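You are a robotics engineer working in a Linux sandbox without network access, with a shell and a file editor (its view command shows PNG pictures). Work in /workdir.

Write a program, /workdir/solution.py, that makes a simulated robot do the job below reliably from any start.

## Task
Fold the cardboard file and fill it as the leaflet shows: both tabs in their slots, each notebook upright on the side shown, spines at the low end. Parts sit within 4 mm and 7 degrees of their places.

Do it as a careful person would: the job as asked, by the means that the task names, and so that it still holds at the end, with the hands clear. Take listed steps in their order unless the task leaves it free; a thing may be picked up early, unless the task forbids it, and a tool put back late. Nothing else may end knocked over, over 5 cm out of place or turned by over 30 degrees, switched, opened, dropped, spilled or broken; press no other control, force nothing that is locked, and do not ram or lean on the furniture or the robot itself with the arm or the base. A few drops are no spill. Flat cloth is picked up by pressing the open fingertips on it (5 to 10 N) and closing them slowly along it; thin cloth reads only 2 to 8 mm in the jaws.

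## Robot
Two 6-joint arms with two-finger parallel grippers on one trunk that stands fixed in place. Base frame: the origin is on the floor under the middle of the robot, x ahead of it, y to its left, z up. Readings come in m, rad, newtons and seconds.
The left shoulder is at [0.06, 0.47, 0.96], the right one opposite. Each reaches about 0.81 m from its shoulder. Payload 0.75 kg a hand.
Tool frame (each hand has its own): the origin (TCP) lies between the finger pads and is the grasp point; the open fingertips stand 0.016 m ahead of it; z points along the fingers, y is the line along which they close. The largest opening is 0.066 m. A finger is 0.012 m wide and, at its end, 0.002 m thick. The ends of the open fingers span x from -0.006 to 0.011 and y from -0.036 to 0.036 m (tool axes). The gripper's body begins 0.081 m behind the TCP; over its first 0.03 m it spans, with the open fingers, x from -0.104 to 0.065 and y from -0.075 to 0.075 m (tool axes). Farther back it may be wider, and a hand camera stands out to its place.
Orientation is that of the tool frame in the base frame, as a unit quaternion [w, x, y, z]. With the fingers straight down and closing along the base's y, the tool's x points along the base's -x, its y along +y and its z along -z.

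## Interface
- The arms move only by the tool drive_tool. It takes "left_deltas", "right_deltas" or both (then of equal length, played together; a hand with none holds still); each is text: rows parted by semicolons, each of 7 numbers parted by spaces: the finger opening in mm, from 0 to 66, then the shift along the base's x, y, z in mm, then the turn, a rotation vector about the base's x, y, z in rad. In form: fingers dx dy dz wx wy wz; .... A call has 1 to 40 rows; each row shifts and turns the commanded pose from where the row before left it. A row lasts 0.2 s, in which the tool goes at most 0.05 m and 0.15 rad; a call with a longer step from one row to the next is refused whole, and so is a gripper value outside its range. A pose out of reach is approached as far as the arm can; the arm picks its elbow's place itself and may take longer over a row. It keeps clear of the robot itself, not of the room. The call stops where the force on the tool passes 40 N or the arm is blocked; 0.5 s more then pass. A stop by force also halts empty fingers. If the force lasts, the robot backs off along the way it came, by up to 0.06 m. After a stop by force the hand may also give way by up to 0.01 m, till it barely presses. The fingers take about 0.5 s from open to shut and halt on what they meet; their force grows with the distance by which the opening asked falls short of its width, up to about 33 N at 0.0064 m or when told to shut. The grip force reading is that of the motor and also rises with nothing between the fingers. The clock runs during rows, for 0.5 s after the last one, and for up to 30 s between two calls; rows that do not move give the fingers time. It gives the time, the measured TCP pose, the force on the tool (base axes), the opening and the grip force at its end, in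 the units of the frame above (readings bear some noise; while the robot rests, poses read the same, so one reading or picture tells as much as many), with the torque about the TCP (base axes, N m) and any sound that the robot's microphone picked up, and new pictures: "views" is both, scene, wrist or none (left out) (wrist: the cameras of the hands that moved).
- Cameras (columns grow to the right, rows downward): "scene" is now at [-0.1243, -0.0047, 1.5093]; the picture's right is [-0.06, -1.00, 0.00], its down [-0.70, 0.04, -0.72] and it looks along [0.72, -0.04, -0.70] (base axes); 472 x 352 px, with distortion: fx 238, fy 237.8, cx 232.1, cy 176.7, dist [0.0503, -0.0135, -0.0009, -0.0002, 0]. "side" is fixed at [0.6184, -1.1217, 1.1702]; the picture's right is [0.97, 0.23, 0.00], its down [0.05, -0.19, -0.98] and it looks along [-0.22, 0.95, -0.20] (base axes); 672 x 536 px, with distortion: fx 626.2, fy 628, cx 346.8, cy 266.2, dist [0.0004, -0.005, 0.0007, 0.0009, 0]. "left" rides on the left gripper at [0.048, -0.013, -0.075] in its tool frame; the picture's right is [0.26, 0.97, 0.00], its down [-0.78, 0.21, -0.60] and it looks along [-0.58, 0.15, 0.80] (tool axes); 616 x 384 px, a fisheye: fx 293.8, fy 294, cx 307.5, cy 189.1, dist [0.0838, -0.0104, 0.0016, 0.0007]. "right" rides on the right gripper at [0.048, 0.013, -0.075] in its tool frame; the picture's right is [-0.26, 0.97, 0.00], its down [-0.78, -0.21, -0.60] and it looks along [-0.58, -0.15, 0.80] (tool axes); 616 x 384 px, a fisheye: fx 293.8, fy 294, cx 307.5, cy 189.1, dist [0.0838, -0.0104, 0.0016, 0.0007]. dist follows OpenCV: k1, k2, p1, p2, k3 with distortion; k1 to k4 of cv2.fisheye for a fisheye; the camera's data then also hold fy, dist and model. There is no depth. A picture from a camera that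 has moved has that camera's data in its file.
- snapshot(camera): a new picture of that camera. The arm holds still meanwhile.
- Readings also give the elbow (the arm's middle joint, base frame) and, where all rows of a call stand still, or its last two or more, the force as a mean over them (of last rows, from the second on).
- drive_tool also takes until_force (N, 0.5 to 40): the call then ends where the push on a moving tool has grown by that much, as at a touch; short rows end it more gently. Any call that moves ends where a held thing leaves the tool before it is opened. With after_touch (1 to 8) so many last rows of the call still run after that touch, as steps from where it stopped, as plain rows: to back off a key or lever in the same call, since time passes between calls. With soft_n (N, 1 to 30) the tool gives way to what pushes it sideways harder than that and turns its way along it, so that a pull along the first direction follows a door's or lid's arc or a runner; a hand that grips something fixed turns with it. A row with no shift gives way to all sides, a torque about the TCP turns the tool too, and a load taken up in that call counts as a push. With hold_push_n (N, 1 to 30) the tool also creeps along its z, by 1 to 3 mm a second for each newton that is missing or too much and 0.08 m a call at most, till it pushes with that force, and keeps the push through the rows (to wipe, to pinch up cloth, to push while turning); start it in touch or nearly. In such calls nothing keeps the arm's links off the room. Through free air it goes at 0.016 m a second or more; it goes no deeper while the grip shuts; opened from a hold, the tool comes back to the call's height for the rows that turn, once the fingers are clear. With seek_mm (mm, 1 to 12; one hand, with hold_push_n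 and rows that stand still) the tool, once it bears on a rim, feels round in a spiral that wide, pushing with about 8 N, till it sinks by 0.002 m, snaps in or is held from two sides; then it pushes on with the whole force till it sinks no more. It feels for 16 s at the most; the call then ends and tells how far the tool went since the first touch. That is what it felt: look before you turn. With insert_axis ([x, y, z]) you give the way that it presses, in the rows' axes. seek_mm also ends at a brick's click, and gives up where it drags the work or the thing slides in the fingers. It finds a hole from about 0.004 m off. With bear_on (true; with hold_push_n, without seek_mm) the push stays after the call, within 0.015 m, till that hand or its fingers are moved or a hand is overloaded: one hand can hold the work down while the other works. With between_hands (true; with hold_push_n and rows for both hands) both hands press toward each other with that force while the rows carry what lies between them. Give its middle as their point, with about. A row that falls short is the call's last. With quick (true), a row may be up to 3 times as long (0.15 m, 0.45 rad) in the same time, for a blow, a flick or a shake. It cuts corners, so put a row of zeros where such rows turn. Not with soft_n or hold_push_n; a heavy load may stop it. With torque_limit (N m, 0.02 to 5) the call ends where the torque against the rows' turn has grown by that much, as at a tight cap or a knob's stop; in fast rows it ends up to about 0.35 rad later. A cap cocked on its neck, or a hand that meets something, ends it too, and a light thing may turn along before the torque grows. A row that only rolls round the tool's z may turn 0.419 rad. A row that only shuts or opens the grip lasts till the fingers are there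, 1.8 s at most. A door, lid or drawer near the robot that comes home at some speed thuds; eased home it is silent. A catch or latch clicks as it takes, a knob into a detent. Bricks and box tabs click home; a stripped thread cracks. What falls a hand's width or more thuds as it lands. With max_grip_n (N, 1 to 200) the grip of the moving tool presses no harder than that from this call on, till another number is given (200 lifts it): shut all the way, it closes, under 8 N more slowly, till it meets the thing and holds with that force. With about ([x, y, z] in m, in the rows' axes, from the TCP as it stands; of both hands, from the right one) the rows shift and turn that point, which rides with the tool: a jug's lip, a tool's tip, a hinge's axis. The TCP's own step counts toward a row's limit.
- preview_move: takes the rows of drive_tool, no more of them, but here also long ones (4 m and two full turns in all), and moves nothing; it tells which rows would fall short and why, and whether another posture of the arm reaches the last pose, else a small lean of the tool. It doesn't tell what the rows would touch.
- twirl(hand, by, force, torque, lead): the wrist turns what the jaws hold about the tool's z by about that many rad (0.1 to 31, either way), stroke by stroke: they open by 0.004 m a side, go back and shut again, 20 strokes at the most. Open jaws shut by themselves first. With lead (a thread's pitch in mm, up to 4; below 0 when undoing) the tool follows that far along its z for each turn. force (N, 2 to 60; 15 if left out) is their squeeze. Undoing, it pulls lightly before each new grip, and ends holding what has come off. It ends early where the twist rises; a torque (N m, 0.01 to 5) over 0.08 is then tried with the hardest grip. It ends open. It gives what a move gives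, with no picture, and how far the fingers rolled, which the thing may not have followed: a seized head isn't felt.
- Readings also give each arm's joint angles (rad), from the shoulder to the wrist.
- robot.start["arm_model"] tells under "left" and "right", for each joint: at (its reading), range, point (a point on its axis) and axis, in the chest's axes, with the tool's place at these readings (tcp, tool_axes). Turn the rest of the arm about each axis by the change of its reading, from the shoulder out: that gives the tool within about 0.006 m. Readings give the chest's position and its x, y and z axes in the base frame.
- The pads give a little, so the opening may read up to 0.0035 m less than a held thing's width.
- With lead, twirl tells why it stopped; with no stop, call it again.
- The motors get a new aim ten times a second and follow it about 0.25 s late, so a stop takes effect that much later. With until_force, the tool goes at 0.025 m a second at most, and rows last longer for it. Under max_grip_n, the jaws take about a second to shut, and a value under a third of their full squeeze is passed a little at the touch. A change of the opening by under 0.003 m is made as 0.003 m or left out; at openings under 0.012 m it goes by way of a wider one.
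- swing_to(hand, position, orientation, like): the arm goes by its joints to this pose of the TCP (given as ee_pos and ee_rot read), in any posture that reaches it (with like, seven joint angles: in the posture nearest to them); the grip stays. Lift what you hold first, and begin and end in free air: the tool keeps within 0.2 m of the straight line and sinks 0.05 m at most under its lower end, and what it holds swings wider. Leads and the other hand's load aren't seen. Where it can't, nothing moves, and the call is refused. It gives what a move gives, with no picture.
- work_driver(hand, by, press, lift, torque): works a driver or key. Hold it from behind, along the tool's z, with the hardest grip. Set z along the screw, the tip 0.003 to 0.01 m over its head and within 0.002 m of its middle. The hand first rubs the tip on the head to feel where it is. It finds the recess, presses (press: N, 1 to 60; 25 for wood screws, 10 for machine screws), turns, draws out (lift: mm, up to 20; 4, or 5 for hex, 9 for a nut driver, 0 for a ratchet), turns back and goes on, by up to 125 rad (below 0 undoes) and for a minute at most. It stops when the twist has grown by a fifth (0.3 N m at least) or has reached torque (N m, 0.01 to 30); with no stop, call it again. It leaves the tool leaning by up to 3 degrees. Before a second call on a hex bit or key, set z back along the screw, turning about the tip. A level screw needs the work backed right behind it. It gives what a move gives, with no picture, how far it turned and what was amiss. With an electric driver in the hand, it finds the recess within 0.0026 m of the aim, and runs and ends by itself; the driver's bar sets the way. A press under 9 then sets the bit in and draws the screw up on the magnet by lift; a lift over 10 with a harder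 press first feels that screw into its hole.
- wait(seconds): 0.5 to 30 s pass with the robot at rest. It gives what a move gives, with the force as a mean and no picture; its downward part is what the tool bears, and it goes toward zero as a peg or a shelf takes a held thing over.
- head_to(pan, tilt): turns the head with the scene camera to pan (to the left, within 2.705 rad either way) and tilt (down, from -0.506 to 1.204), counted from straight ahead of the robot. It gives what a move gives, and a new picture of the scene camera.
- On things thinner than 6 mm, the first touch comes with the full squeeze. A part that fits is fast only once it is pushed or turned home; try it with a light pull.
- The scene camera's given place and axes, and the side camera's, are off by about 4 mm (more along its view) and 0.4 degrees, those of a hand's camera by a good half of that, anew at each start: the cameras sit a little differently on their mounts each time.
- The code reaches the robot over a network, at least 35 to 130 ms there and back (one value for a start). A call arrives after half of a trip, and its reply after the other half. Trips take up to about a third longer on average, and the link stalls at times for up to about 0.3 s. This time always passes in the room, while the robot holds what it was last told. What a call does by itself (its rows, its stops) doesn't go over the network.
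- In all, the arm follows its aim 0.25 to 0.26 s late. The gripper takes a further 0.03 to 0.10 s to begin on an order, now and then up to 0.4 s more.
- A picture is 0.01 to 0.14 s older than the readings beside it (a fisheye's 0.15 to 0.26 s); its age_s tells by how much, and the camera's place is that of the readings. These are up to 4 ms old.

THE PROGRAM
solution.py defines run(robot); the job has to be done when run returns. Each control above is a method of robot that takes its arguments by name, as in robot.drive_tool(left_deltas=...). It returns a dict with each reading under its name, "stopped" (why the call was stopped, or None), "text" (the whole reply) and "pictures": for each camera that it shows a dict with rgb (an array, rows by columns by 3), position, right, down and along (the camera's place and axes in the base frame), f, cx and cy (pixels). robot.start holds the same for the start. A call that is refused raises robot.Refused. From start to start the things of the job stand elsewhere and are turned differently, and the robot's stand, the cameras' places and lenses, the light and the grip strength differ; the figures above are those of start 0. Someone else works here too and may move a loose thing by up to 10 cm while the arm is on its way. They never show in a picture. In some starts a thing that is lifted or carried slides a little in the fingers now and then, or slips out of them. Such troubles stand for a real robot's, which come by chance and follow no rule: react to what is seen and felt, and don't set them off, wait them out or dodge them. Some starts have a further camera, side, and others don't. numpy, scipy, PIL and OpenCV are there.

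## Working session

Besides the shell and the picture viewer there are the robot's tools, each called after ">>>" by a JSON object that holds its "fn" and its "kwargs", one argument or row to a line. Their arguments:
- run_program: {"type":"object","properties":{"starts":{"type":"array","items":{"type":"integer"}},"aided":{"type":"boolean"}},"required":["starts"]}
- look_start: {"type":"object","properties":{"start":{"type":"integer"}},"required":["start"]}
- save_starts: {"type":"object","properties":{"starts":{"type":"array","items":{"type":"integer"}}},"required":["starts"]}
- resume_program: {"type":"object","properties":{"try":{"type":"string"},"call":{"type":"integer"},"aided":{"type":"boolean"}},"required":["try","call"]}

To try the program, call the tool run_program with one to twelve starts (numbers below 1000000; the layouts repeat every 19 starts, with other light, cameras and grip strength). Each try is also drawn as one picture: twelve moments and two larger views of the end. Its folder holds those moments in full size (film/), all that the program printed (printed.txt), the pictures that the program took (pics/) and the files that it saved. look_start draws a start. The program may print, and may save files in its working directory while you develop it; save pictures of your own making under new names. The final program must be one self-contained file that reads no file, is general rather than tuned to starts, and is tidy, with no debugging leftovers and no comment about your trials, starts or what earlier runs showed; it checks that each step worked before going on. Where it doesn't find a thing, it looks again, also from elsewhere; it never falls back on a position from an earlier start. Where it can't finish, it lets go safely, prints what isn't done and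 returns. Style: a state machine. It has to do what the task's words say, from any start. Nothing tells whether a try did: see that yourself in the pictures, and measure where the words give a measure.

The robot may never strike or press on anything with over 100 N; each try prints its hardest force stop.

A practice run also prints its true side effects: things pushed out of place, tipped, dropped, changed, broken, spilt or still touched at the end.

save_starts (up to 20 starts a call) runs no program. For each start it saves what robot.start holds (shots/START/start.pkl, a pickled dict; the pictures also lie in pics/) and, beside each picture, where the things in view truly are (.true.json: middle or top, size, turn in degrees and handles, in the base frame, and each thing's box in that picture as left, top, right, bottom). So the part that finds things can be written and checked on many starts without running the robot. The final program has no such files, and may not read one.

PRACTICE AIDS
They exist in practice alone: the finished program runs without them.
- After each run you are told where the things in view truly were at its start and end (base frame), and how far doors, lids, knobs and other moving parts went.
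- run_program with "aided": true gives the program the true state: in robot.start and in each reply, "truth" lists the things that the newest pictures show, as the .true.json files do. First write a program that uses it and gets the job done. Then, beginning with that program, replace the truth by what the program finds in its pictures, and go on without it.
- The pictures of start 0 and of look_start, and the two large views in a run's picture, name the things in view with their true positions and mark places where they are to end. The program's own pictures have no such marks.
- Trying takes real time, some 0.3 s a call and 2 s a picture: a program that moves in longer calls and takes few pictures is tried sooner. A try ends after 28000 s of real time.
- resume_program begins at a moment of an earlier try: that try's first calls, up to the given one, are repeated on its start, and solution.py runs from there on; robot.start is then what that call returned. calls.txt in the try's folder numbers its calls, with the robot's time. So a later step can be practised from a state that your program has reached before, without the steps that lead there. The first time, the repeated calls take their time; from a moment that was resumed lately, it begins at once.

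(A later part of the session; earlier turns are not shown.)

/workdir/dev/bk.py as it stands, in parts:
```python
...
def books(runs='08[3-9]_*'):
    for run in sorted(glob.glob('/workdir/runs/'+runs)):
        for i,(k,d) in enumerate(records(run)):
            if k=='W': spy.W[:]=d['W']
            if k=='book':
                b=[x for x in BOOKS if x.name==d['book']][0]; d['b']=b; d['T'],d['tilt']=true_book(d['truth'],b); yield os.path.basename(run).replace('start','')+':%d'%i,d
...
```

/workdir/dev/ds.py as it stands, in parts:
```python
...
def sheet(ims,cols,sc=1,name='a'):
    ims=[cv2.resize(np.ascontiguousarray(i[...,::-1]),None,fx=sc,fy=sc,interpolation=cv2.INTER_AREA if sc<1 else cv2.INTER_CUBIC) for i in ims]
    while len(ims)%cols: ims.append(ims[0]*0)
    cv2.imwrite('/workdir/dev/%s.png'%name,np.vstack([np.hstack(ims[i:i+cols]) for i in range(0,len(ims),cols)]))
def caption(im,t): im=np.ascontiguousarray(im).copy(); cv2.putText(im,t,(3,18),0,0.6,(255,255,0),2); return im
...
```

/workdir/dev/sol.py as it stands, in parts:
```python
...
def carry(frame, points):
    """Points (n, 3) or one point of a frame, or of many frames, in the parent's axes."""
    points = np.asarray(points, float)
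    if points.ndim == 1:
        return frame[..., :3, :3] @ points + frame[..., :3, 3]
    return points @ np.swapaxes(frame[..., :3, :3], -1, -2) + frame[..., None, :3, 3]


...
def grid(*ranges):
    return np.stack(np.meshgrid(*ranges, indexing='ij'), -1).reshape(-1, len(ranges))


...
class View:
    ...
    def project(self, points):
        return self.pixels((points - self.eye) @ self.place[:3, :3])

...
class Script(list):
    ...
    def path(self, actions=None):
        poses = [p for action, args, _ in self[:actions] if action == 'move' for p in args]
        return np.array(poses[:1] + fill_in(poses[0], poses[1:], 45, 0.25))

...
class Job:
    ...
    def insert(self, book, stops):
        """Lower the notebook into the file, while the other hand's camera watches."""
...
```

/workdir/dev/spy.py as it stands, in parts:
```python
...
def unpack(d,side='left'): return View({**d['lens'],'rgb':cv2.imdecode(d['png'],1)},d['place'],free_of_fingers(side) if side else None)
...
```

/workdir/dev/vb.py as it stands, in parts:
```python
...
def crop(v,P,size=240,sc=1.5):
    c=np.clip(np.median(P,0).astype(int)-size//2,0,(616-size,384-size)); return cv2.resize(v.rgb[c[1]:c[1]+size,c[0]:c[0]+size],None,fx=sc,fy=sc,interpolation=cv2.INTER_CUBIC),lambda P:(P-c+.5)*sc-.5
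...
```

```bash
cd /workdir && cat src/60_moves.py
```

```text
# ------------------------------------------------------------ folding moves
# A move is a script of fingertip poses in the file's frame: z along the fingers, y as they close.

FINGER_BACK = np.array([(s * x, -y, -z) for s in (-1, 1) for x, y, z in ((6, 2, 0), (10, 12.5, 20), (14, 29, 45))])


class Script(list):
    """Actions of an arm that move one panel of the file, with all that hangs on it."""

    def __init__(self, state, panel):
        super().__init__()
        self.state, self.panel = state, panel
        self.carried = (HERE,)  # the frames that the whole file passes through
        self.aloft = None       # poses of the hand, and where parts of the file then stand high
        self.approach = None    # how many actions bring the hand to the card
        self.holds = []         # grips for the other hand, of which one must hold the file meanwhile

    def go(self, *poses, opening=None, step=20, angle=0.1):
        self.append(('move', poses, dict(opening=opening, step=step, angle=angle)))
        return self

    def engage(self):
        self.approach = self.approach or len(self)
        return self

    def do(self, action, *args):
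        self.engage().append((action, args, {}))
        return self

    def path(self, actions=None):
        poses = [p for action, args, _ in self[:actions] if action == 'move' for p in args]
        return np.array(poses[:1] + fill_in(poses[0], poses[1:], 45, 0.25))

    def card_gaps(self, path, panels):
        """How near the gripper's body comes to some panels, for both ways round."""
        balls = carry(shift(z=TABLE) @ np.array([path, path @ FLIP]), BODY[:, :3])
        gaps = card_distance(np.r_[0, 0, 0, self.state[3:]], balls) - BODY[:, 3:]
        return gaps[..., panels].min((1, 2, 3), initial=np.inf)

    def margins(self, arm, spots):
        """How easily an arm plays this with the file at some spots: by flip, wrist posture and spot."""
        path, approach = self.path(), self.path(self.approach)
        pushed = [('ear', s, self.panel[1]) for s in (FIRST, SECOND) if self.panel[0] == 'outer']
        still = [self.panel not in ('floor', *lineage(name)) and name not in pushed for name in PANELS]
        gaps = np.minimum(self.card_gaps(approach, slice(None)), self.card_gaps(path, still))
        files = on_table(spots)[:, None]
        margins = np.minimum(arm.reach.margins(files @ path, arm.room), 0.13 + 0.015 * gaps[:, None, None])
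        if self.aloft:
            fair = margins.max((0, 1)) > 0
            gaps = arm.reach.link_gaps(files[fair] @ self.aloft[0], carry(files[fair], self.aloft[1])).min(1)
            margins[..., fair] = np.minimum(margins[..., fair], 0.008 * (gaps - 70))
        return margins

    def hold_margins(self, arm, spots):
        """How easily the other arm takes each hold, clear of this one: by hold and spot."""
        files, path, out = on_table(spots)[:, None], self.path(), []
        mine = body_balls(path)
        for hold in self.holds:
            tip = hold.path()[-1:]
            margin, others = hold.margins(arm.partner, spots).max((0, 1)), body_balls(tip)
            fair = files[margin > 0]
            links = np.minimum(arm.reach.link_gaps(fair @ path[::2], carry(fair, others[:, :3])).min(1),
                               arm.partner.reach.link_gaps(fair @ tip, carry(fair, mine[::3, :3]))[:, 0])
            margin[margin > 0] = np.minimum(margin[margin > 0], 0.008 * (links - 90))
            out.append(np.minimum(margin, 0.01 * ball_gaps(mine, others).min()))
        return np.array(out)


def hand(tip, along, closing):
    z = unit(along)
    y = unit(closing - z * (z @ closing))
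    return pose(np.array([np.cross(y, z), y, z]).T, tip)


def back(tip, distance):
    return tip @ shift(z=-distance)


def up(tip, distance):
    return shift(z=distance) @ tip


def face_hold(point, heading):
    """The fingers lie on both faces of the flat card and point along a heading."""
    return hand((*point, CARD / 2), (*cs(heading), 0), Z)


def at_angle(state, name, hold):
    """Where a hold on a panel is, as a function of that panel's crease."""
    return lambda angle: panel_frame(name, altered(state, {name: angle})) @ hold


def sweep(where, start, end, n=5):
    return [where(angle) for angle in np.linspace(start, end, n)]


def hook_ear(state, s, press=20, grip=12):
    """One fingertip holds the side down while the other lifts the low ear by its edge."""
    crease = np.array([-EAR_X, 58 * s, 0])
    anchor, ear = crease + (30, 0, CARD), EAR_TIP - EAR_X

    def jaws(angle, gap=0):
        edge = crease + (ear + gap) * np.array([-cs(angle)[0], 0, cs(angle)[1]])
        closing = unit(edge - anchor)
        return hand((anchor + edge) / 2, closing * closing[2] - Z, closing)

    script = Script(state, ('ear', s, LOW)).go(up(jaws(0), 70), opening=64).go(up(jaws(0, 6), 12)).go(jaws(0, 6), step=4)
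    script.do('press', press).do('grip', 0, grip).go(*sweep(jaws, 0, 65)[1:], angle=0.05)
    return script.do('pause', 1).do('loosen').go(up(jaws(65), 70))


def scoop(state, name, edge, heading, slope, depth, nip, spare):
    """Slide one finger under a panel's edge and shut on it while raising it to the hand's slope."""
    rest = state[SLOT[name]]
    slope = max(slope, rest)
    tip = at_angle(state, name, face_hold(edge, heading))(slope)
    along, normal = tip[:3, 2], tip[:3, 1]
    inward = unit(np.cross(panel_frame(name, state)[:3, :3] @ PANELS[name].axis, Z))
    inward *= np.sign(inward @ along)

    def rim(angle):
        return at_angle(state, name, shift(*edge))(angle)[:3, 3]

    def under(angle, opening):
        return pose(tip[:3, :3], rim(angle) + deep * along + opening / 2 * normal)

    lowest = (FINGER_BACK @ tip[2, :3]).min()
    deep = np.clip((rim(rest)[2] + lowest - 2) / -along[2], 2, depth)
    angles = np.linspace(rest, slope, 5)
    wedge = deep * np.tan(np.radians(slope - angles)) + CARD
    wide = np.clip(wedge[0] + spare, 24, 64)
    before = shift(*-(18 + deep * (along @ inward)) * inward) @ under(rest, wide)
    closing = np.linspace(wide, wedge[0], 4)[1:]
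    script = Script(state, name).go(up(before, 60), opening=wide).go(before).go(under(rest, wide), step=8)
    script.go(*[under(rest, w) for w in closing], opening=closing, step=50).do('grip', 0, nip)
    script.go(*map(under, angles[1:], wedge[1:]), step=50)
    script.do('grip', 12).go(back(under(slope, 8), deep - depth), step=5).do('grip', 0, FULL)
    return script, face_hold(edge + depth * cs(heading), heading), slope


def let_go(script, tip, opening, distance):
    return script.do('grip', opening).go(back(tip, distance), up(back(tip, distance), 35))


def start_side(state, s, slope, skew, roll):
    """Roll a flat side up by its low ear, so that a finger fits under it afterwards."""
    side, ear = ('side', s), ('ear', s, LOW)
    script, hold, slope = scoop(state, ear, np.array([-EAR_TIP, 62 * s]), -skew * s, slope, 20, 12, 13)
    script.panel = side

    def at(ear_angle, side_angle):
        return panel_frame(ear, altered(state, {ear: ear_angle, side: side_angle})) @ hold

    end = at(46, 0.38 * roll)
    script.go(at(50, 12), at(40, 25), at(38, roll), angle=0.07).do('pause', 0.5).go(at(38, 0.6 * roll), end)
    return let_go(script, end, 22, 45)


def raise_side(state, s, x, skew, slope):
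    name = 'side', s
    script, hold, slope = scoop(state, name, np.array([x, s * side_top(x)]), (skew - 90) * s, slope, 36, 22, 22)
    at = at_angle(state, name, hold)
    script.go(*sweep(at, slope, 102, 6)).do('pause', 0.5).go(*sweep(at, 102, 54))
    return let_go(script, at(54), 24, 60)


def fold_side(state, s, skew, slope):
    """Fold a side well past upright, or it springs out of the walls later.

    The fingers lie across the low ear's crease and keep it flat, so that it does not meet the floor.
    """
    name = 'side', s
    script, hold, slope = scoop(state, name, np.array([-93 - skew / 6, 87 * s]), (skew - 90) * s, slope, 28, 22, 22)
    at = at_angle(state, name, hold)
    script.go(*sweep(at, slope, 124, 7)).do('pause', 0.5).go(*sweep(at, 124, 68))
    return let_go(script, at(68), 26, 55)


def fold_ear(state, s, e, skew):
    """Grip an ear from above and turn it in."""
    name, top = ('ear', s, e), 142 if e == TALL else 79
    heading = -s * (90 + e * skew)
    at = at_angle(state, name, face_hold((e * (116 - skew / 4), s * (top - 20)), heading))
    start = at(state[SLOT[name]])
    script = Script(state, name).go(back(start, 65), opening=24).go(start, step=10).do('grip', 0, FULL)
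    script.go(*sweep(at, state[SLOT[name]], 122, 8)).do('pause', 0.5).go(*sweep(at, 122, 68))
    return script.do('grip', 14).go(back(at(68), 65))


def take_side(state, s, x, skew, panel='floor', depth=25):
    """Grip a raised side by its faces."""
    at = at_angle(state, ('side', s), face_hold((x, s * (side_top(x) - depth)), (skew - 90) * s))
    rest = at(state[SLOT['side', s]])
    return Script(state, panel).go(back(rest, depth + 47), opening=36).go(rest, step=12).do('grip', 0, FULL), at, rest


def fold_outer_wall(state, e, s, x, skew, slide):
    """Stand the file on its end: the table folds the strip that lies on it."""
    script, _, rest = take_side(state, s, x, skew * e)
    t = np.linspace(0, 1, 7)
    lift, angle = (15, 96) if e == TALL else (9, 103)
    way = np.outer(t, -e * slide * X) + np.outer(np.minimum(2 * t, (2 + t) / 3), lift * Z)
    script.carried = pose(origin=way) @ hinge((e * WALL_X[e][0], 0, 0), e * Y, angle * t)
    tipped = script.carried @ rest
    strip = [along_strip(-e, strip_angles(state, -e), d) for d in np.linspace(-40, WALL_X[-e][3] - WALL_X[-e][2], 4)]
    script.aloft = tipped, carry(script.carried, [(-e * x, 0, z) for x, z in strip])
    script.go(*tipped).do('pause', 1).go(*tipped[::-1])
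    return script.do('grip', 36).go(back(rest, 72))


def along_strip(e, angles, distance):
    """How far out and how high a point of the inner wall is."""
    x = WALL_X[e]
    lengths = (x[1] - x[0], x[2] - x[1], distance)
    return np.array([x[0], CARD / 2]) + cs(np.cumsum(angles)) @ lengths


def over_end(e, point, pitch, across=True):
    """A hand in the middle plane; at a pitch of 90 it points down, at less it points inward."""
    along = np.array([-e * cs(pitch)[0], 0, -cs(pitch)[1]])
    return hand((e * point[0], 0, point[1]), along, Y if across else np.cross(Y, along))


def holds_for(state, e):
    """How the other hand may keep the file from sliding while one end is worked on."""
    places = ((10, 30), (10, 0), (25, 55), (0, -25)) if e == TALL else ((55, 15), (45, 40), (65, -10), (66, -35))
    holds = [take_side(state, s, x, skew * e)[0] for s in (FIRST, SECOND) for x, skew in places]
    return holds + [take_low_wall(state, skew)[0] for skew in (0, 30, -30) if e == TALL and latched(state, LOW)]


def take_low_wall(state, skew):
    tip = hand((3.4 - WALL_X[LOW][0] - 40 * cs(state[SLOT['outer', LOW]])[0], 0, 34), (0, cs(skew)[1], -cs(skew)[0]), X)
    return Script(state, 'floor').go(back(tip, 95), opening=40).go(tip, step=12).do('grip', 0, FULL), tip


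def curl_wall(state, e, pitch, skew):
    """Push the strip up with shut fingers, over and down into the file, so that it bends at its top."""
    outer, bent = state[SLOT['outer', e]], strip_angles(state, e)[1:].sum()
    spot, beyond, stands = (80, 70, (76, 75, 72, 65, 55)) if e == TALL else (36, 50, (100, 97, 90, 80, 68))
    first = np.clip(outer + bent - 10, 25, pitch)
    under = over_end(e, (0, 0), first)
    under = pose(rotation(np.radians(skew) * unit(np.cross(under[:3, 2], Y)) * e)) @ under
    over = pose(rotation(np.radians(0.35 * skew) * X * e)) @ over_end(e, (0, 0), pitch)

    def at(outer, bend, gap=0):
        x, z = along_strip(e, (outer, 0.93 * bend, 0.07 * bend), spot) + (5.5 + gap) * cs(outer + bend - 90)
        return shift(e * x, 0, z) @ blend(under, over, np.interp(outer + bend, (first + 10, 190), (0, 1)))

    start = at(outer, bent, 10)
    shapes = [(stand, bend) for stand, bend in zip(stands, (20, 55, 100, 130, 161)) if bend > bent + 15]
    script = Script(state, ('outer', e)).go(back(start, beyond), opening=0).go(start, step=12).engage()
    for a, b in zip([(outer, bent), *shapes], shapes):
        script.go(*[at(*shape) for shape in np.linspace(a, b, 3)[1:]], step=9)
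    script.holds = holds_for(state, e)
    return script.do('pause', 0.5).go(up(at(*shapes[-1], 10), 2 * spot + 15), step=12)


def straddle_wall(state, e, pitch, stand):
    """Put the open fingers over the curled strip and stand it up between them; gives where the outer one then is."""
    rest = strip_angles(state, e)
    wide, gap, height = (64, 14, 34) if e == TALL else (40, 7, 13)

    def apex(outer):
        return along_strip(e, (outer, 0, 0), WALL_X[e][1] - WALL_X[e][2])

    def over(point, pitch, deep, gap):
        return over_end(e, point + (CARD / 2 + gap - wide / 2) * cs(pitch - 90) - deep * cs(pitch), pitch, False)

    touch = (wide - 6) * np.tan(np.radians(rest.sum() - 90 - pitch))
    deep = max(touch + 8, 0.4 * (wide - 6))
    script = Script(state, ('outer', e)).go(over(apex(rest[0]), pitch, min(touch, 0) - 45, gap), opening=wide)
    script.go(over(apex(rest[0]), pitch, touch - 8, gap), step=12).engage()
    script.go(*[over(apex(rest[0] + t * (stand - rest[0])), pitch + t * (90 - pitch),
                     deep + t * (0.68 * (wide - 6) - deep), gap * max(0, 1 - 3 * t)) for t in np.linspace(0, 1, 7)], step=8)
    finger = max(WALL_X[e][0], apex(stand)[0]) + CARD / 2
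    script.holds = holds_for(state, e)
    return script.go(upright(e, finger, wide, height), step=6).do('go_on_alone'), finger


def upright(e, outer_finger, opening, height):
    return over_end(e, (outer_finger - opening / 2, height), 90, False)


def seat_tab(script, e, finger, height):
    """Let the tab drop into its slot, then stroke down the doubled wall, which takes the inner one home."""
    script.do('grip', 14).go(upright(e, finger, 10, height)).do('grip', 0, 5)
    script.go(upright(e, finger, 10, height - 8), step=2).do('pause', 0.5)
    script.do('grip', 14, FULL).do('grip', 20).do('grip', 40)
    return script.go(upright(e, finger + 18, 40, height), upright(e, finger + 18, 40, 152 if e == TALL else 92))


def latch_low_wall(state, pitch):
    script, finger = straddle_wall(state, LOW, pitch, 92)
    for opening in (33, 29, 26, 22, 19, 16, 13, 10):
        script.go(upright(LOW, finger, opening, 13), opening=opening, step=50)
    return seat_tab(script.do('grip', 0, FULL), LOW, finger, 14)


def latch_tall_wall(state, pitch, stand):
    """The wall leans while the fingers close: the tab then digs in and bends the second crease, but does not jam."""
    def astride(outer, opening):
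        point = (WALL_X[TALL][0], CARD / 2) + 38 * cs(outer) + (opening - CARD) / 2 * cs(outer + 90)
        return over_end(TALL, point, outer, False)

    script, finger = straddle_wall(state, TALL, pitch, stand)
    shut = WALL_X[TALL][0] + CARD / 2
    for opening in (57, 52, 47, 42, 37, 33, 29, 26):
        script.go(upright(TALL, np.interp(opening, (10, 116 - stand), (shut, finger)), opening, 34), opening=opening, step=50)
    script.go(astride(72, 26), step=6, angle=0.06)
    for opening in (22, 19, 16, 13):
        script.go(astride(72, opening), opening=opening)
    script.do('grip', 0, FULL).do('press', 8).go(astride(82, 10), astride(94, 10), step=4, angle=0.05).do('pause', 0.5)
    return seat_tab(script.do('grip', 13).do('grip', 0).do('press', 0), TALL, shut, 40)


def stand_side(state, s, x, skew):
    """Bring a side upright, so that its ears slide into the doubled end walls."""
    script, at, _ = take_side(state, s, x, skew, ('side', s), 30)
    script.do('press', 9).go(*sweep(at, state[SLOT['side', s]], 95), step=8).do('pause', 0.5)
    return script.go(at(90)).do('press', 0).do('grip', 24).go(back(at(90), 75))


def ways_to_slide(state, carried):
    """Scripts that slide the file through some frames: by a flat strip's edges, by a side or by the low wall."""
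    goal, scripts = carried[-1], []

    def add(script, tip, opening, retreat):
        script.carried = carried
        script.go(*carried @ up(tip, 3), goal @ tip, step=18, angle=0.08).do('grip', opening).go(back(goal @ tip, retreat))
        scripts.append(script)

    for pitch in (90, 110, 70):
        for e, x in ((LOW, 188), (TALL, 245), (TALL, 315)):
            if abs(strip_angles(state, e)).max() < 6:
                tip = over_end(e, (x, 0.5), pitch)
                script = Script(state, 'floor').go(up(tip, 60), opening=WIDE).go(up(tip, 12)).go(tip, step=4)
                add(script.do('press', 4).do('grip', 0, 22).do('press', 0), tip, WIDE, 60)
    for s in (FIRST, SECOND):
        for x, skew in ((30, 0), (40, 35), (20, -35)) if state[SLOT['side', s]] > 33 else ():
            script, _, tip = take_side(state, s, x, skew)
            add(script, tip, 30, 72)
    for skew in (0, 30, -30) if latched(state, LOW) else ():
        add(*take_low_wall(state, skew), 40, 95)
    return scripts


END_WORD = {LOW: 'low', TALL: 'tall'}
Fold = namedtuple('Fold', 'name done moves result')


def above(angles):
    """A test for whether any of some creases has passed its angle."""
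    return lambda state: any(state[SLOT[name]] > angle for name, angle in angles.items())


def moves(make, *choices):
    return lambda state: [make(state, *choice) for choice in choices]


def plan_folds():
    """The folds in their order: how to tell that one is done, the ways to do it, and what it leaves."""
    sides, folds = ((FIRST, 'first'), (SECOND, 'second')), []
    for s, word in sides:
        side, low = ('side', s), ('ear', s, LOW)
        ways = [(s, *way, roll) for roll in (58, 52) for way in ((52, 15), (55, 25), (48, 0), (58, 35))]
        folds += [Fold(f'lift the {word} low ear', above({low: 19, side: 13}), moves(hook_ear, (s,)), {low: 30}),
                  Fold(f'lift the {word} side', above({side: 13}), moves(start_side, *ways), {side: 22})]
    for s, word in sides:
        ways = [(s, x, skew, slope) for slope in (55, 65) for x, skew in ((45, 20), (70, 0), (45, 40), (70, -20))]
        folds.append(Fold(f'raise the {word} side', above({('side', s): 38}), moves(raise_side, *ways), {('side', s): 48}))
        ways = [(s, *way) for way in ((40, 62), (28, 58), (50, 66), (40, 70), (15, 58), (28, 68))]
        done = above({('side', s): 57, **{('ear', other, TALL): 30 for other, _ in sides}})
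        folds.append(Fold(f'fold the {word} side', done, moves(fold_side, *ways), {('side', s): 64, ('ear', s, LOW): 17}))
    for e, end in ((TALL, 'tall'), (LOW, 'low')):
        for s, word in sides:
            ways = [(s, e, skew) for skew in (15, 35, 0, 50)]
            folds.append(Fold(f'fold the {word} {end} ear', above({('ear', s, e): 42}), moves(fold_ear, *ways), {('ear', s, e): 63}))
    for e, word, holds in ((TALL, 'tall', ((40, 45), (20, 35), (66, 55), (40, 55))), (LOW, 'low', ((0, 20), (-20, 10), (40, 30)))):
        ways = [(e, s, *hold, slide) for slide in (0, 110, 220) for hold in holds for s in (FIRST, SECOND)]
        folds.append(Fold(f'raise the {word} wall', above({('outer', e): 28}), moves(fold_outer_wall, *ways),
                          {('outer', e): 35 if e == TALL else 47}))
    latches = {LOW: moves(latch_low_wall, (55,), (62,)),
               TALL: moves(latch_tall_wall, *[(pitch, stand) for pitch in (55, 62) for stand in (62, 66)])}
    for e, word, curled in ((LOW, 'low', (53, 68, 14)), (TALL, 'tall', (45, 84, 2))):
        strip = ('outer', e), ('top', e), ('inner', e)
        ways = [(e, pitch, skew) for skew in (0, 35, -35, 65, -65) for pitch in (98, 72)]
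        shut = {**dict(zip(strip, (86, 89, 90))), **{('ear', s, e): 86 for s, _ in sides}}
        folds += [Fold(f'curl the {word} wall', partial(curled_over, e=e), moves(curl_wall, *ways), dict(zip(strip, curled))),
                  Fold(f'latch the {word} wall', partial(latched, e=e), latches[e], shut)]
    for s, word in sides:
        ways = [(s, x, skew) for x in (30, 0) for skew in (0, 25, -25, 45, -45)]
        folds.append(Fold(f'stand the {word} side', above({('side', s): 85}), moves(stand_side, *ways),
                          {('side', s): 90, ('outer', LOW): 90, ('outer', TALL): 90}))
    return folds


FOLDS = plan_folds()
```

```bash
cd /workdir && cat src/68_survey.py src/70_plan.py dev/spy.py dev/bk.py dev/vb.py
```

```text
# ---------------------------------------- finding notebooks and surroundings

def colour_of(book, view):
    return np.clip(4 * np.minimum(view.redness / book.tint[0], view.yellowness / book.tint[1]) - 3.5, 0, 1)


def book_patches(book):
    """Coloured patches of a notebook in the rack: their middles, and normals as long as their areas."""
    x, y, z = book.size * (0.5, 0.5, 1)
    faces = [(grid([-x], (-y / 2, y / 2), np.arange(8, 100, 17)), -17 * y * X)]
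    faces += [(grid(np.linspace(-x, x, 13)[1::2], [s * y], np.linspace(64, z, 9)[1::2]), s * x * (z - 64) / 12 * Y) for s in (-1, 1)]
    middles = np.vstack([points for points, _ in faces])
    return carry(book.slot, middles), np.vstack([np.broadcast_to(normal, points.shape) for points, normal in faces])


def book_outline(book, frame, eye):
    """The dark border of the pages on top, the elastic, and the edges of the cover that shows."""
    x, y, z = book.size * (0.5, 0.5, 1) - 2 * Z
    pages = np.array([(7 - x, 2 - y, z), (x - 27.5, 2 - y, z), (x - 27.5, y - 2, z), (7 - x, y - 2, z)])
    lines = [(a, b, 2 * pages.mean(0) - a - b) for a, b in zip(pages, np.roll(pages, 1, 0))]
    lines.append((pages[1] + 7 * X, pages[2] + 7 * X, X))
    seen_from = carry(inverse(frame), eye)
    if abs(seen_from[1]) > y + 40:
        y = np.copysign(y, seen_from[1])
        lines += [((x, y, 0), (x, y, z), X), ((-x, y, 0), (x, y, 0), -Z)]
        lines += [((-x, y, 0), (-x, y, z), -X)] if seen_from[0] > -x else []
    return straight_edges(lines, frame, eye, 3.5)


def book_view(view, boxes):
    return view.seeing(-0.4 * view.blue).but(boxes=boxes)


def sight_rack(books, view, spot, reach, turn):
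    """Where the rack stands, by the notebooks in it; and how much of their colour bears out that spot and the one given."""
    def merit(spots, _=None):
        frames, total = on_table(spots), 0
        for (middles, normals), own in zip(map(book_patches, books), colours):
            points = carry(frames, middles)
            areas = np.maximum((carry(pose(frames[:, :3, :3]), normals) * unit(view.eye - points)).sum(-1), 0)
            own, any_colour = (view.read(image, view.project(points)) for image in (own, sum(colours)))
            total += (areas * (own - 0.3 * (1 - any_colour))).sum(1)
        return total / 1000

    def outline(eye):
        return Contour(*map(np.concatenate, zip(*[book_outline(book, rough @ book.slot, eye) for book in books])))

    colours = [colour_of(book, view) for book in books]
    rough = on_table(search_spots(merit, spot, reach, turn)[0])
    boxes = [standing(rough, RACK), *[standing(rough @ book.slot, book.size) for book in books]]
    best = match_outline([book_view(view, boxes)], outline, spot_of(rough), 24, 12)[0]
    return best, *merit(np.array([best, spot]))


def fit_book(views, book, frame):
    """A notebook's frame, found near the one given, and the share of its outline that the pictures bear out."""
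    spot, top = spot_of(frame), shift(z=book.size[2])
    frame = on_table(match_outline(views, partial(book_outline, book, frame), spot, 32, 12)[0]) @ inverse(on_table(spot)) @ frame
    found, _, share = snap(views, partial(book_outline, book, frame), frame @ top, freedom(6, (0.7, 4, 4)))
    return found @ inverse(top), share


def fit_held_book(views, book, frame):
    """The same for a notebook that may have sunk in the fingers, or turned in them."""
    grip = frame @ shift(z=book.size[2] - book.depth)
    slips = pose(origin=grid(np.arange(-12, 13, 4), np.arange(-8, 9, 4), np.arange(-20, 9, 4)))
    slips = (grip @ slips[:, None] @ hinge((0, 0, 0), Y, np.arange(-18, 19, 2))).reshape(-1, 4, 4) @ inverse(grip)
    merit = sum(view.evidence(view.trace(book_outline, book, frame).only(slice(None, None, 2)), slips, 3.5).sum(1) for view in views)
    frame, top = slips[merit.argmax()] @ frame, shift(z=book.size[2])
    found, _, share = snap(views, partial(book_outline, book, frame), frame @ top, freedom(6, (2, 4, 4)))
    return found @ inverse(top), share


def find_blank(views):
    """The state of the flat blank."""
    flat = np.r_[450, 150, np.zeros(13)]
    spot = match_outline(views[:1], partial(contour, flat), flat[:3], 400, 180)[0]
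    spot = refine(views, np.r_[spot, flat[3:]], RIGID, (3, 2))[0][:3]
    if borne_out(views, np.r_[spot, flat[3:]]) < 0.7:
        raise Trouble('the flat blank is not in sight')
    return np.r_[spot, flat[3:]]


def sight_leaflet(views, spot, reach, turn):
    """Where the middle of the leaflet's lower edge is, and the share of its outline that the pictures bear out."""
    def outline(spot, eye):
        corners = np.array([(-1, 0, -1), (1, 0, -1), (1, 0, 1), (-1, 0, 1)]) * LEAFLET_HALF
        lines = [(a, b, a + b) for a, b in zip(corners, np.roll(corners, 1, 0))]
        return straight_edges(lines, on_table(spot) @ LEAFLET, eye, 8)

    views = [view.seeing(2 * view.light - 1.5 * view.warmth) for view in views]
    spot = match_outline(views, partial(outline, spot), spot, reach, turn)[0]
    frame, _, share = snap(views, partial(outline, spot), on_table(spot), freedom((15, 15, 0.1), (0.1, 0.1, 4)), (3, 2))
    return spot_of(frame), share


def map_table(room, views, state):
    """Note where the table is, and put a box round each cloth or bin that lies on it."""
    cells = Room.CORNER + Room.CELL * grid(*map(range, room.bare.shape))
    points = np.insert(cells, 2, TABLE, 1)
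    blank = card_distance(state, points).min(1)
    grey, cold = blank < 25, False
    for view in views:
        pixels = view.project(points)
        at_platform = view.eye + (points - view.eye) * (view.eye[2] - TABLE - 90) / (view.eye[2] - TABLE)
        shown = view.shows(pixels) & (box_distance(at_platform, *PLATFORM) > 10)
        light = view.read(view.light, pixels)
        redness, yellowness = view.read(view.redness, pixels), view.read(view.yellowness, pixels)
        dark = np.median(light[blank < 1]) - 1.1
        grey |= shown & (abs(redness) < 0.07) & (abs(yellowness) < 0.1) & (light > dark)
        cold |= shown & (redness < -0.2) & (yellowness < 0.12)
    parts, _ = label(binary_opening(grey.reshape(room.bare.shape), iterations=2))
    table = cv2.convexHull(np.argwhere(parts == parts.flat[blank.argmin()])[:, ::-1])
    room.bare = binary_dilation(cv2.fillConvexPoly(np.zeros(parts.shape, np.uint8), table, 1), iterations=2)
    parts, count = label(binary_opening(cold.reshape(room.bare.shape) & room.bare, iterations=2))
    for i in range(count):
        middle, size, angle = cv2.minAreaRect(cells[parts.ravel() == i + 1])
        room.things['clutter', i] = on_table((*middle, angle)), np.r_[np.array(size) / 2 + 60, 60]

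# ---------------------------------------------------------------- planning

SPOTS = grid(np.arange(260, 620, 20), np.arange(-140, 480, 20), np.arange(-180, 180, 10))
EASY, BARELY = 0.22, 0.08


class Planner:
    """Tells how easily a step is done with the file at some spot, and where to take the file if it is not."""

    def __init__(self, room, left, right):
        self.room, self.left, self.right = room, left, right

    def ways(self, fold, state):
        """The left arm works; where the file has to be held, the arms may also change parts."""
        scripts = fold.moves(state)
        return [(self.left, script) for script in scripts] + [(self.right, script) for script in scripts if script.holds]

    def script_ease(self, arm, script, shape, spots):
        ease = script.margins(arm, spots).max((0, 1))
        if len(script.carried) > 1:
            swept = carry(np.array(script.carried[1:]), shape).reshape(-1, 3)
            fair = np.flatnonzero(ease > 0)
            ease[fair[self.room.clearance(carry(on_table(spots[fair]), swept)).min(1) < 6]] = 0
        if script.holds:
            fair = ease > 0
            ease[fair] = np.minimum(ease[fair], script.hold_margins(arm, spots[fair]).max(0))
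        return ease

    def book_margins(self, book, way, spots):
        grip, gate, draw = way
        earlier = BOOKS[:[other.name for other in BOOKS].index(book.name)]
        room, files = self.room.without(book.name, *[other.name for other in earlier]), on_table(spots)
        routes = book_route(book, room.books[book.name], files @ book.place, gate, draw)
        outlines = carry(routes[:, :10], outline_of(book.size))
        clear = room.clearance(outlines[:, 3:]).min((1, 2)) > 12
        for other in earlier:
            gaps = box_distance(carry(inverse(files)[:, None], outlines), *standing(other.place, other.size)).min(-1)
            clear &= gaps[:, 3:].min(1) > np.minimum(12, gaps[:, 0] - 2)
        hold = book_hold(book, *grip)
        own = box_distance(carry(hold @ np.array([HERE, FLIP]), BODY[:, :3]), *standing(HERE, book.size)) - BODY[:, 3]
        tips = np.concatenate([routes[:, :1] @ hover(hold), routes @ hold], 1)
        margins = self.right.reach.margins(tips, room, straightest=0.05)
        return np.minimum(margins, 0.35 + 0.03 * own.min(1)[:, None, None]) * clear

    def ease(self, step, state, spots):
        """The ease of each way to do a step, at each spot."""
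        if isinstance(step, Book):
            return np.array([self.book_margins(step, way, spots).max((0, 1)) for way in ways_to_load(step)])
        shape = shape_of(state)
        return np.array([self.script_ease(*way, shape, spots) for way in self.ways(step, state)])

    def best_ease(self, step, state, spots):
        """The ease of the best way at each spot; the file stays at one spot for both notebooks."""
        ease = np.full(len(spots), 0.4)
        for part in BOOKS if isinstance(step, Book) else [step]:
            fair = ease > 0
            ways = self.ease(part, state, spots[fair])
            ease[fair] = np.minimum(ease[fair], (np.minimum(ways, 0.4) - 0.003 * np.arange(len(ways))[:, None]).max(0))
        return ease

    def rank_spots(self, steps, state, spots):
        """A merit for each spot: it must suit the first step, and is the better the more of the next it suits."""
        merit, left = np.zeros(len(spots)), np.arange(len(spots))
        for i, step in enumerate(steps):
            ease = self.best_ease(step, state, spots[left])
            merit[left] += np.where(ease > BARELY / 2, ease + (ease > EASY), 0) * 0.5 ** i
            left = left[ease > BARELY / 2]
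            left = left[np.argsort(-merit[left])[:1500]]
            if not len(left):
                break
            if isinstance(step, Fold):
                state = altered(state, step.result)
        return merit

    def slide(self, state, spot):
        """The arm and the script that take the file to a spot, or None. It may turn early or late on the way."""
        here, shape = on_table(state[:3]), shape_of(state)
        gap = min(4, self.room.clearance(carry(here, shape)).min() - 1)
        for powers in ((1, 1, 1), (0.5, 0.5, 2), (2, 2, 0.5)):
            route = state[:3] + spot_way(state[:3], spot) * np.linspace(0, 1, 8)[:, None] ** powers
            if self.room.holds(shape, route[1:], gap).all():
                scripts = ways_to_slide(state, inverse(here) @ on_table(route))
                for arm in (self.left, self.right):
                    for script in scripts:
                        if script.margins(arm, state[None, :3]).max() > 0.17:
                            return arm, script
        return None

    def relocation(self, steps, state):
        """The best slide that makes the next steps easier, or else one that leads toward it; None to stay."""
        spots = np.vstack([state[:3], SPOTS[self.room.holds(shape_of(state), SPOTS)]])
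        merit = self.rank_spots(steps, state, spots)
        worth = merit - 2e-4 * spot_distance(spots, state[:3])
        better = np.flatnonzero(worth > worth[0] + 0.04)
        better = better[np.argsort(-worth[better])]
        if not len(better):
            return None
        nearer = np.argsort(spot_distance(spots, spots[better[0]]))
        nearer = nearer[:np.flatnonzero(nearer == 0)[0]]
        for i in (*better[:20], *better[20:620:6], *nearer[:1200:8]):
            found = self.slide(state, spots[i])
            if found:
                return found
        return None


"""Development harness: logs, marks for resuming, and the true state."""
import sys,pickle,glob,os,time,traceback,json
sys.path.insert(0,'/workdir/dev')
import sol
from sol import *
np.set_printoptions(precision=1,suppress=True,linewidth=200)
AB={'fs':('side',-1),'ss':('side',1),'fsle':('ear',-1,-1),'fste':('ear',-1,1),'ssle':('ear',1,-1),'sste':('ear',1,1),'tow':('outer',1),'twt':('top',1),'tiw':('inner',1),'low':('outer',-1),'lwt':('top',-1),'liw':('inner',-1)}
PIV={k:PANELS[n].point for k,n in AB.items()}; PIV.update(fste=(94,-92.8,1.5),sste=(94,92.8,1.5),fsle=(-94,-61.2,1.5),ssle=(-94,61.2,1.5))
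def short(name): return ''.join(w[0] for w in name.replace('cardboard file','').split()) if name.startswith('cardboard file') else None
W=np.eye(4)
def true_file(th,old):
    st=np.zeros(15) if old is None else old.copy(); t={short(n):x for n,x in th.items() if short(n) is not None}
    for k,n in AB.items():
        if k in t: st[SLOT[n]]=t[k]['now']
    A=[];B=[];U=[];V=[]
    for k,x in t.items():
        if k=='': A.append((0,0,1.5)); B.append(x['centre'])
        elif k in AB: M=panel_frame(AB[k],st); U.append(M[:3,:3]@PANELS[AB[k]].axis); V.append(x['axis']); A.append(carry(M,PIV[k])); B.append(x['pivot'])
    if len(A)<2: return st,99,list(AB)
    A=np.array(A); B=1000*np.array(B); a0,b0=A.mean(0),B.mean(0)
    R=Rotation.align_vectors(np.vstack([B-b0,100*np.array(V)]),np.vstack([A-a0,100*np.array(U)]))[0].as_matrix()
    st[:3]=spot_of(W@pose(R,b0-R@a0)); return st,np.degrees(np.arccos(min(1,R[2,2]))),[k for k in AB if k not in t]
def text(st,stale=()):
    a=lambda *ks:'/'.join('%.0f%s'%(st[SLOT[AB[k]]]+0.,'?'*(k in stale)) for k in ks).replace('-0','0')
    return '@%.0f,%.0f,%.0f F %s S %s L %s T %s'%(*st[:3],a('fs','fsle','fste'),a('ss','ssle','sste'),a('low','lwt','liw'),a('tow','twt','tiw'))
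class Spy:
    def __init__(s,robot):
        s.r=robot; s.start=robot.start; s.Refused=robot.Refused; s.out=open('out.txt','w',buffering=1); s.truth={t['name']:t for t in robot.start.get('truth',[])}; s.fresh={}; s.notes=[]; s.time=0
    def pr(s,*a): print(*a,file=s.out)
    def __getattr__(s,name):
        def call(**kw):
            try: r=getattr(s.r,name)(**kw)
            except s.Refused as e: s.notes.append('REFUSED %s %s'%(name,str(e)[:90])); raise
            s.time=r.get('time_s',s.time)
            if name in('snapshot','head_to') or kw.get('views'): t={t['name']:t for t in r.get('truth',[])}; s.truth.update(t); s.fresh.update(t)
            for l in r['text'].split('\n'):
                if l.startswith('heard'): s.notes.append(l[7:])
                elif 'left the tool' in l: s.notes.append('slip')
                elif l.startswith('stopped'):
                    s.notes.append('STOP '+l.split(':')[1].split('(')[0].strip()[:50])
                    if name=='swing_to': s.notes.append(l+str(np.round(kw['like'],2).tolist())+str(r[kw['hand']+'_joint angles'])+str(r[kw['hand']+'_ft_force']))
                elif 'short' in l and not l.startswith('stops so') and name=='drive_tool': s.notes.append('SHORT '+l[:100])
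            return r
        return call
def pack(v): return dict(lens={k:x for k,x in v.lens.items() if k!='rgb'},png=cv2.imencode('.png',v.rgb)[1],place=v.place)
def unpack(d,side='left'): return View({**d['lens'],'rgb':cv2.imdecode(d['png'],1)},d['place'],free_of_fingers(side) if side else None)
def keep(kind,**d):
    with open('data.pkl','ab') as f: pickle.dump((kind,d),f)
def records(run):
    with open(run+'/data.pkl','rb') as f:
        while True:
            try: yield pickle.load(f)
            except EOFError: return
START=int(os.getcwd().split('start')[-1]) if 'start' in os.getcwd() else None
def true_book(truth,b):
    t=truth[b.name+' notebook']; return W@on_table((*1000*np.array(t['centre'][:2]),t['yaw']))@shift(z=1000*t['centre'][2]-b.size[2]/2-TABLE),t['tilt']
def ints(v): return ','.join('%.0f'%(x+0.) for x in v).replace('-0','0')
def tenths(v): return ','.join('%.1f'%x for x in v)
class SpyEyes(Eyes):
    def scene(s,*head):
        v=super().scene(*head)
        if head: keep('scene',view=pack(v),head=head,truth=list(s.robot.truth.values()))
        return v
    def look_from(s,arm,places):
        views=Eyes.look_from(arm,places); s.views+=views; return views
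    def find_file(s,arm,guesses,creases,boxes):
        s.views=[]; j=s.job; s.robot.fresh={}; st=None; t0=time.process_time()
        try: st=super().find_file(arm,guesses,creases,boxes); return st
        finally:
            doing=j.doing; j.note_truth(st,len(s.views))
            keep('file',views=[pack(v) for v in s.views],side=arm.side,before=j.state,expected=j.expected,guesses=guesses,creases=creases,boxes=boxes,true=j.true,found=st,doing=doing,truth=dict(s.robot.truth))
    def find_book(s,arm,book,frame,fit=fit_book):
        s.views=[]; r=s.robot; r.fresh={}; F=None; j=s.job; boxes=s.room.hiding(book)+arm.partner.boxes(arm.partner.target)
        try: F,views=super().find_book(arm,book,frame,fit); return F,views
        finally:
            keep('book',views=[pack(v) for v in s.views],side=arm.side,book=book.name,frame=frame,held=fit is not fit_book,tip=arm.partner.target,read=arm.partner.tip,boxes=boxes,found=F,state=j.state,truth=dict(r.truth),arm=arm.partner.boxes(arm.partner.target),filed={n:s.room.things[n] for n in j.filed})
            if book.name+' notebook' in r.fresh:
                T,tilt=true_book(r.fresh,book); m=shift(z=book.size[2]/2); j.true=true_file(r.truth,j.true)[0]; P=inverse(on_table(j.true[:3])@book.place)@T
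                txt='   %s %s%d true%s tilt %.1f'%(book.name,'held' if fit is not fit_book else arm.side[0],len(s.views),' @'+tenths(P[:3,3])+' yaw %.1f'%spot_of(P)[2] if abs(P[:2,3]).max()<250 and arm.side=='left' else '',tilt)
                if F is not None: txt+=' err '+tenths((inverse(T@m)@F@m)[:3,3])+' yaw %.1f seen %s'%(spot_of(inverse(T)@F)[2],tenths(np.degrees(untwist(inverse(on_table(spot_of(F)))@F)[3:5])))
            else: txt='   %s unseen'%book.name
            r.pr(txt,'FAILED'*(F is None),' '.join(r.notes)); r.notes.clear()
    def follow_file(s,views,state,boxes):
        st=Eyes.follow_file(views,state,boxes); t=s.job.true; s.robot.notes.append('(file err %s)'%tenths(spot_of(inverse(on_table(t[:3]))@on_table(st[:3])))); return st
    def still_there(s,view,outline,*what):
        ok=Eyes.still_there(view,outline,*what); j=s.job
        keep('hover',view=pack(view),side=j.working.side,what=what if outline is contour else (what[0].name,what[1]),boxes=view.boxes,state=j.state,true=true_file(s.robot.truth,j.true)[0],truth=dict(s.robot.truth),doing=j.doing,ok=ok)
        if not ok: s.robot.notes.append('MOVED?')
        return ok
class Logged(Job):
    true=None; doing='begin'; stop_at=None; force={}
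    def __init__(s,robot):
        super().__init__(robot); s.eyes=SpyEyes(robot,s.room); s.eyes.job=s; s.eyes.views=[]
    def calibrate(s):
        if s.robot.truth:
            W[:]=HERE; W[:]=on_table(s.state[:3])@inverse(on_table(true_file(s.robot.truth,None)[0][:3])); keep('W',W=W.copy())
        return super().calibrate()
    def choose_way(s,step):
        s.doing=step.name; w=super().choose_way(step)
        if step.name in s.force: order=s.force[step.name]; n=len(step.moves(s.state)); w=w//n*n+order[(s.tries[step.name]-1)%len(order)]
        s.doing='%s:%s(%.2f)'%(step.name.replace('the ',''),w if isinstance(step,Fold) else str(ways_to_load(step)[w]).replace(' ',''),s.planner.ease(step,s.state,s.state[None,:3])[w,0]); return w
    def slide(s,arm,script):
        s.doing='slide %s %s'%(arm.side[0],ints(spot_of(on_table(s.state[:3])@script.carried[-1]))); return super().slide(arm,script)
    def decide(s):
        nxt=super().decide()
        if s.stop_at and s.stop_at(s,nxt): return None
        return nxt
    def recover(s,trouble): s.robot.notes.append('RECOVER(%s)'%str(trouble)[:60]); return super().recover(trouble)
    def note_truth(s,st=None,n=0):
        r=s.robot; t=''
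        if r.truth:
            s.true,tilt,stale=true_file(r.fresh,s.true); t=text(s.true,stale)+(' TILT %.0f'%tilt if tilt>1.5 else '')
            if st is None: t+=' LOST'
            else:
                d=st-s.true; d[:3]=spot_way(s.true[:3],st[:3].copy()); bad=['%s%+.0f'%(k,d[SLOT[x]]) for k,x in AB.items() if abs(d[SLOT[x]])>(4 if x[0] in('side','outer') else 9) and k not in stale]
                t+=' e%.0f'%np.hypot(*d[:2])*int(np.hypot(*d[:2])>2.5)+' yaw%+.0f'%d[2]*int(abs(d[2])>1.5)+(' !'+','.join(bad) if bad else '')+' v%d'%n*(n>2)
        elif st is not None: t=text(st)
        r.pr('%4d %-28s %s %s'%(r.r._n,s.doing,t,' '.join(r.notes))); r.notes.clear(); s.doing='(look)'
def launch(robot,cls,**attrs):
    spy=Spy(robot); t=time.time(); pickle.dump(dict(spy.start),open('start.pkl','wb')); job=cls(spy)
    for k,v in attrs.items(): setattr(cls,k,staticmethod(v) if callable(v) else v)
    try: job.run(job.survey)
    except Exception: spy.pr(traceback.format_exc()[-900:])
    spy.pr('END',job.doing,' '.join(spy.notes),'sim %.0f real %.0f cpu %.0f'%(spy.time,time.time()-t,time.process_time()))
from ds import *
import spy
def books(runs='08[3-9]_*'):
    for run in sorted(glob.glob('/workdir/runs/'+runs)):
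        for i,(k,d) in enumerate(records(run)):
            if k=='W': spy.W[:]=d['W']
            if k=='book':
                b=[x for x in BOOKS if x.name==d['book']][0]; d['b']=b; d['T'],d['tilt']=true_book(d['truth'],b); yield os.path.basename(run).replace('start','')+':%d'%i,d
if __name__=='__main__':
    for t,d in books('083_start2[12][47]'):
        if d['side']=='left' and d['read'][2,3]<1120 and np.linalg.norm(d['read'][:2,3]-d['T'][:2,3])<60:
            P=inverse(on_table(d['state'][:3])@d['b'].place); bottom=lambda tip:(tip@inverse(book_hold(d['b'],0,0)))
            hold=inverse(on_table(spot_of(d['T']))@shift(z=d['T'][2,3]-TABLE))@d['tip']; hold0=inverse(pose(d['tip'][:3,:3].T@on_table(d['state'][:3])[:3,:3]))
            low=lambda tip:(P@tip@inverse(d['tip'])@pose(origin=d['tip'][:3,3]-155*Z))[:3,3]
            print(t,'H' if d['held'] else ' ','true',(P@d['T'])[:3,3],'cmd',(P@d['tip'])[:3,3],'read',(P@d['read'])[:3,3],'read low',low(d['read']),'true-readlow',((P@d['T'])[:3,3]-low(d['read']))[:2])
from bk import *
def crop(v,P,size=240,sc=1.5):
    c=np.clip(np.median(P,0).astype(int)-size//2,0,(616-size,384-size)); return cv2.resize(v.rgb[c[1]:c[1]+size,c[0]:c[0]+size],None,fx=sc,fy=sc,interpolation=cv2.INTER_CUBIC),lambda P:(P-c+.5)*sc-.5
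if __name__=='__main__':
    ims=[]
    for t,d in books():
        if t in sys.argv[1:]:
            for p in d['views'][:2]:
                v=unpack(p,d['side']); w=book_view(v,d['boxes']); F=d['T'] if d['found'] is None else d['found']; e=w.trace(book_outline,d['b'],F); m,pk=w.find_edges(e,3); P=v.project(e.points)
                im,f=crop(v,v.project(carry(F,outline_of(d['b'].size))))
                for (x,y),g in zip(f(P),(pk>.25)&(abs(m)<1.3)): cv2.circle(im,(int(round(x)),int(round(y))),1,(0,0,255) if g else (255,0,255),-1)
                ims.append(caption(im,t))
    sheet(ims,4)
```

```bash
cd /workdir && cat dev/ds.py && python3 - <<'E'
import sys; sys.path.insert(0,'dev')
from bk import *
for t,d in books('08[23]_*'):
    print(t,d['book'][0],d['side'][0],'H' if d['held'] else '-',len(d['views']),'F' if d['found'] is None else '',end=' | ')
E
ls runs | tail -12
```

```text
import sys; sys.path.insert(0,'/workdir/dev')
from spy import *
def dataset(kind,runs='0[6-9][0-9]_*'):
    for run in sorted(glob.glob('/workdir/runs/'+runs)):
        if os.path.exists(run+'/data.pkl'):
            for i,(k,d) in enumerate(records(run)):
                if k==kind: yield os.path.basename(run).replace('start','')+':%d'%i,d
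def item(tag):
    r,i=tag.split(':'); return list(records('/workdir/runs/'+r.replace('_','_start')))[int(i)][1]
def sheet(ims,cols,sc=1,name='a'):
    ims=[cv2.resize(np.ascontiguousarray(i[...,::-1]),None,fx=sc,fy=sc,interpolation=cv2.INTER_AREA if sc<1 else cv2.INTER_CUBIC) for i in ims]
    while len(ims)%cols: ims.append(ims[0]*0)
    cv2.imwrite('/workdir/dev/%s.png'%name,np.vstack([np.hstack(ims[i:i+cols]) for i in range(0,len(ims),cols)]))
def caption(im,t): im=np.ascontiguousarray(im).copy(); cv2.putText(im,t,(3,18),0,0.6,(255,255,0),2); return im
def dots(im,q,c):
    for x,y in np.round(q).astype(int):
        if 0<=x<im.shape[1] and 0<=y<im.shape[0]: im[y,x]=c
    return im
def grey(a,lo,hi): return np.repeat((np.clip((a-lo)/(hi-lo),0,1)*255).astype(np.uint8)[...,None],3,2)
if __name__=='__main__':
    for kind in ('scene','file','hover','books'):
        c=Counter(t.split(':')[0].split('_')[1] for t,d in dataset(kind)); print(kind,sum(c.values()),dict(c))
    F=list(dataset('file')); rng=np.random.default_rng(1); ims=[]; seen=set()
    for i in rng.permutation(len(F)):
        t,d=F[i]; s=t.split(':')[0].split('_')[1]
        if s not in seen and d['true'][3]>40: seen.add(s); ims.append(caption(unpack(d['views'][0],d['side']).rgb,t+' '+d['doing']))
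    sheet(ims[:12],3,0.75)
082_118:4 o r - 2  | 082_118:6 o r - 2  | 082_118:8 o r - 2  | 082_118:10 o r - 2  | 082_118:12 o r - 2  | 082_118:14 g r - 2  | 082_118:16 g r - 2  | 082_118:18 g r - 2  | 082_118:20 g r - 4 F | 082_121:7 o r - 2  | 082_121:9 o r - 4 F | 082_124:7 o r - 2  | 082_124:9 o r - 2  | 082_124:11 o r - 2  | 082_132:6 o r - 2  | 082_132:8 o r - 2  | 082_132:10 o r - 2  | 082_132:12 o r - 2  | 083_213:4 o r - 2  | 083_213:6 o l H 2  | 083_213:7 o l H 2  | 083_213:8 o l - 2  | 083_213:9 o l - 2  | 083_213:10 o l - 2  | 083_213:11 g r - 2  | 083_213:13 g l H 4 F | 083_213:14 o l - 2  | 083_213:15 g r - 2  | 083_213:17 o l - 2  | 083_213:18 g r - 2  | 083_213:20 g l H 2  | 083_213:21 g l H 4 F | 083_213:22 o l - 2  | 083_213:23 g r - 2  | 083_213:25 g l H 2  | 083_214:4 o r - 2  | 083_214:6 o l H 4  | 083_214:7 o l H 2  | 083_214:8 o l - 2  | 083_214:9 o l - 2  | 083_214:10 o r - 2  | 083_214:12 o l H 2  | 083_214:13 o l H 2  | 083_214:14 o l - 2  | 083_214:15 o l - 2  | 083_214:16 o l - 2  | 083_214:17 o l - 2  | 083_214:18 o r - 2  | 083_214:20 o l H 2  | 083_214:21 o l H 2  | 083_214:22 o l - 2  | 083_214:23 o l - 2  | 083_214:24 o l - 2  | 083_214:25 o l - 2  | 083_214:26 o l - 2  | 083_214:27 g r - 2  | 083_214:29 g l H 1  | 083_214:30 g l H 4 F | 083_214:31 o l - 2  | 083_214:32 g r - 2  | 083_214:33 o l - 2  | 083_214:34 g r - 2  | 083_217:4 o r - 2  | 083_217:6 o l H 2  | 083_217:7 o l H 2  | 083_217:8 o l - 2  | 083_217:9 o l - 2  | 083_217:10 o l - 2  | 083_217:11 o l - 2  | 083_217:12 o l - 2  | 083_217:13 g r - 2  | 083_217:15 o l - 2  | 083_217:16 g r - 2  | 083_217:18 o l - 2  | 083_217:19 o r - 2  | 083_217:21 o l H 2  | 083_217:22 o l H 2  | 083_217:23 o l - 2  | 083_217:24 o l - 2  | 083_217:25 o r - 2  | 083_217:27 o l H 2  | 083_217:28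 o l H 2  | 083_217:29 o l - 2  | 083_217:30 o l - 2  | 083_217:31 o l - 2  | 083_217:32 o l - 2  | 083_217:33 o l - 2  | 083_217:34 g r - 2  | 083_217:36 o l - 2  | 083_217:37 g r - 2  | 083_224:4 o r - 2  | 083_224:6 o l H 2  | 083_224:7 o l H 2  | 083_224:8 o l - 2  | 083_224:9 o l - 3  | 083_224:10 o l - 2  | 083_224:11 o l - 2  | 083_224:12 o r - 2  | 083_224:14 o l H 2  | 083_224:15 o l H 2  | 083_224:16 o l - 2  | 083_224:17 o l - 2  | 083_224:18 o l - 2  | 083_224:19 o l - 2  | 083_224:20 o l - 2  | 083_224:21 o r - 4 F | 083_224:22 o l - 2  | 083_224:23 g r - 4 F | 083_224:24 o l - 2  | 083_224:25 o r - 2  | 083_224:27 o l H 2  | 083_224:28 o l H 2  | 083_224:29 o l - 2  | 083_224:30 o l - 2  | 083_224:31 g r - 2  | 083_224:33 g l H 0 F | 083_224:34 o l - 2  | 083_224:35 g r - 2  | 083_224:37 g l H 2  | 083_224:38 g l H 2  | 083_224:39 g l - 2  | 081_start17
081_start2
081_start4
081_start8
082_start118
082_start121
082_start124
082_start132
083_start213
083_start214
083_start217
083_start224
```

```bash
cd /workdir && cat > dev/vb2.py <<'E'
from bk import *
from vb import crop
def wire(b,T):
    x,y,z=b.size*(.5,.5,1); c=grid((-x,x),(-y,y),(0,z)); L=[(i,j) for i in range(8) for j in range(i) if (c[i]!=c[j]).sum()==1]
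    return np.vstack([carry(T,np.linspace(c[i],c[j],14)) for i,j in L])
if __name__=='__main__':
    ims=[]; D=dict(books())
    for a in sys.argv[1:]:
        t,k=a.split('/'); d=D['083_'+t]; v=unpack(d['views'][int(k)],d['side']); P=v.project(wire(d['b'],d['T']))
        im,f=crop(v,P,250,2)
        ims.append(caption(im,a))
    sheet(ims,3)
E
python3 dev/vb2.py 224:39/0 224:39/1 224:37/0 213:8/0 213:21/0 224:23/0
```

```text
(no output)
```

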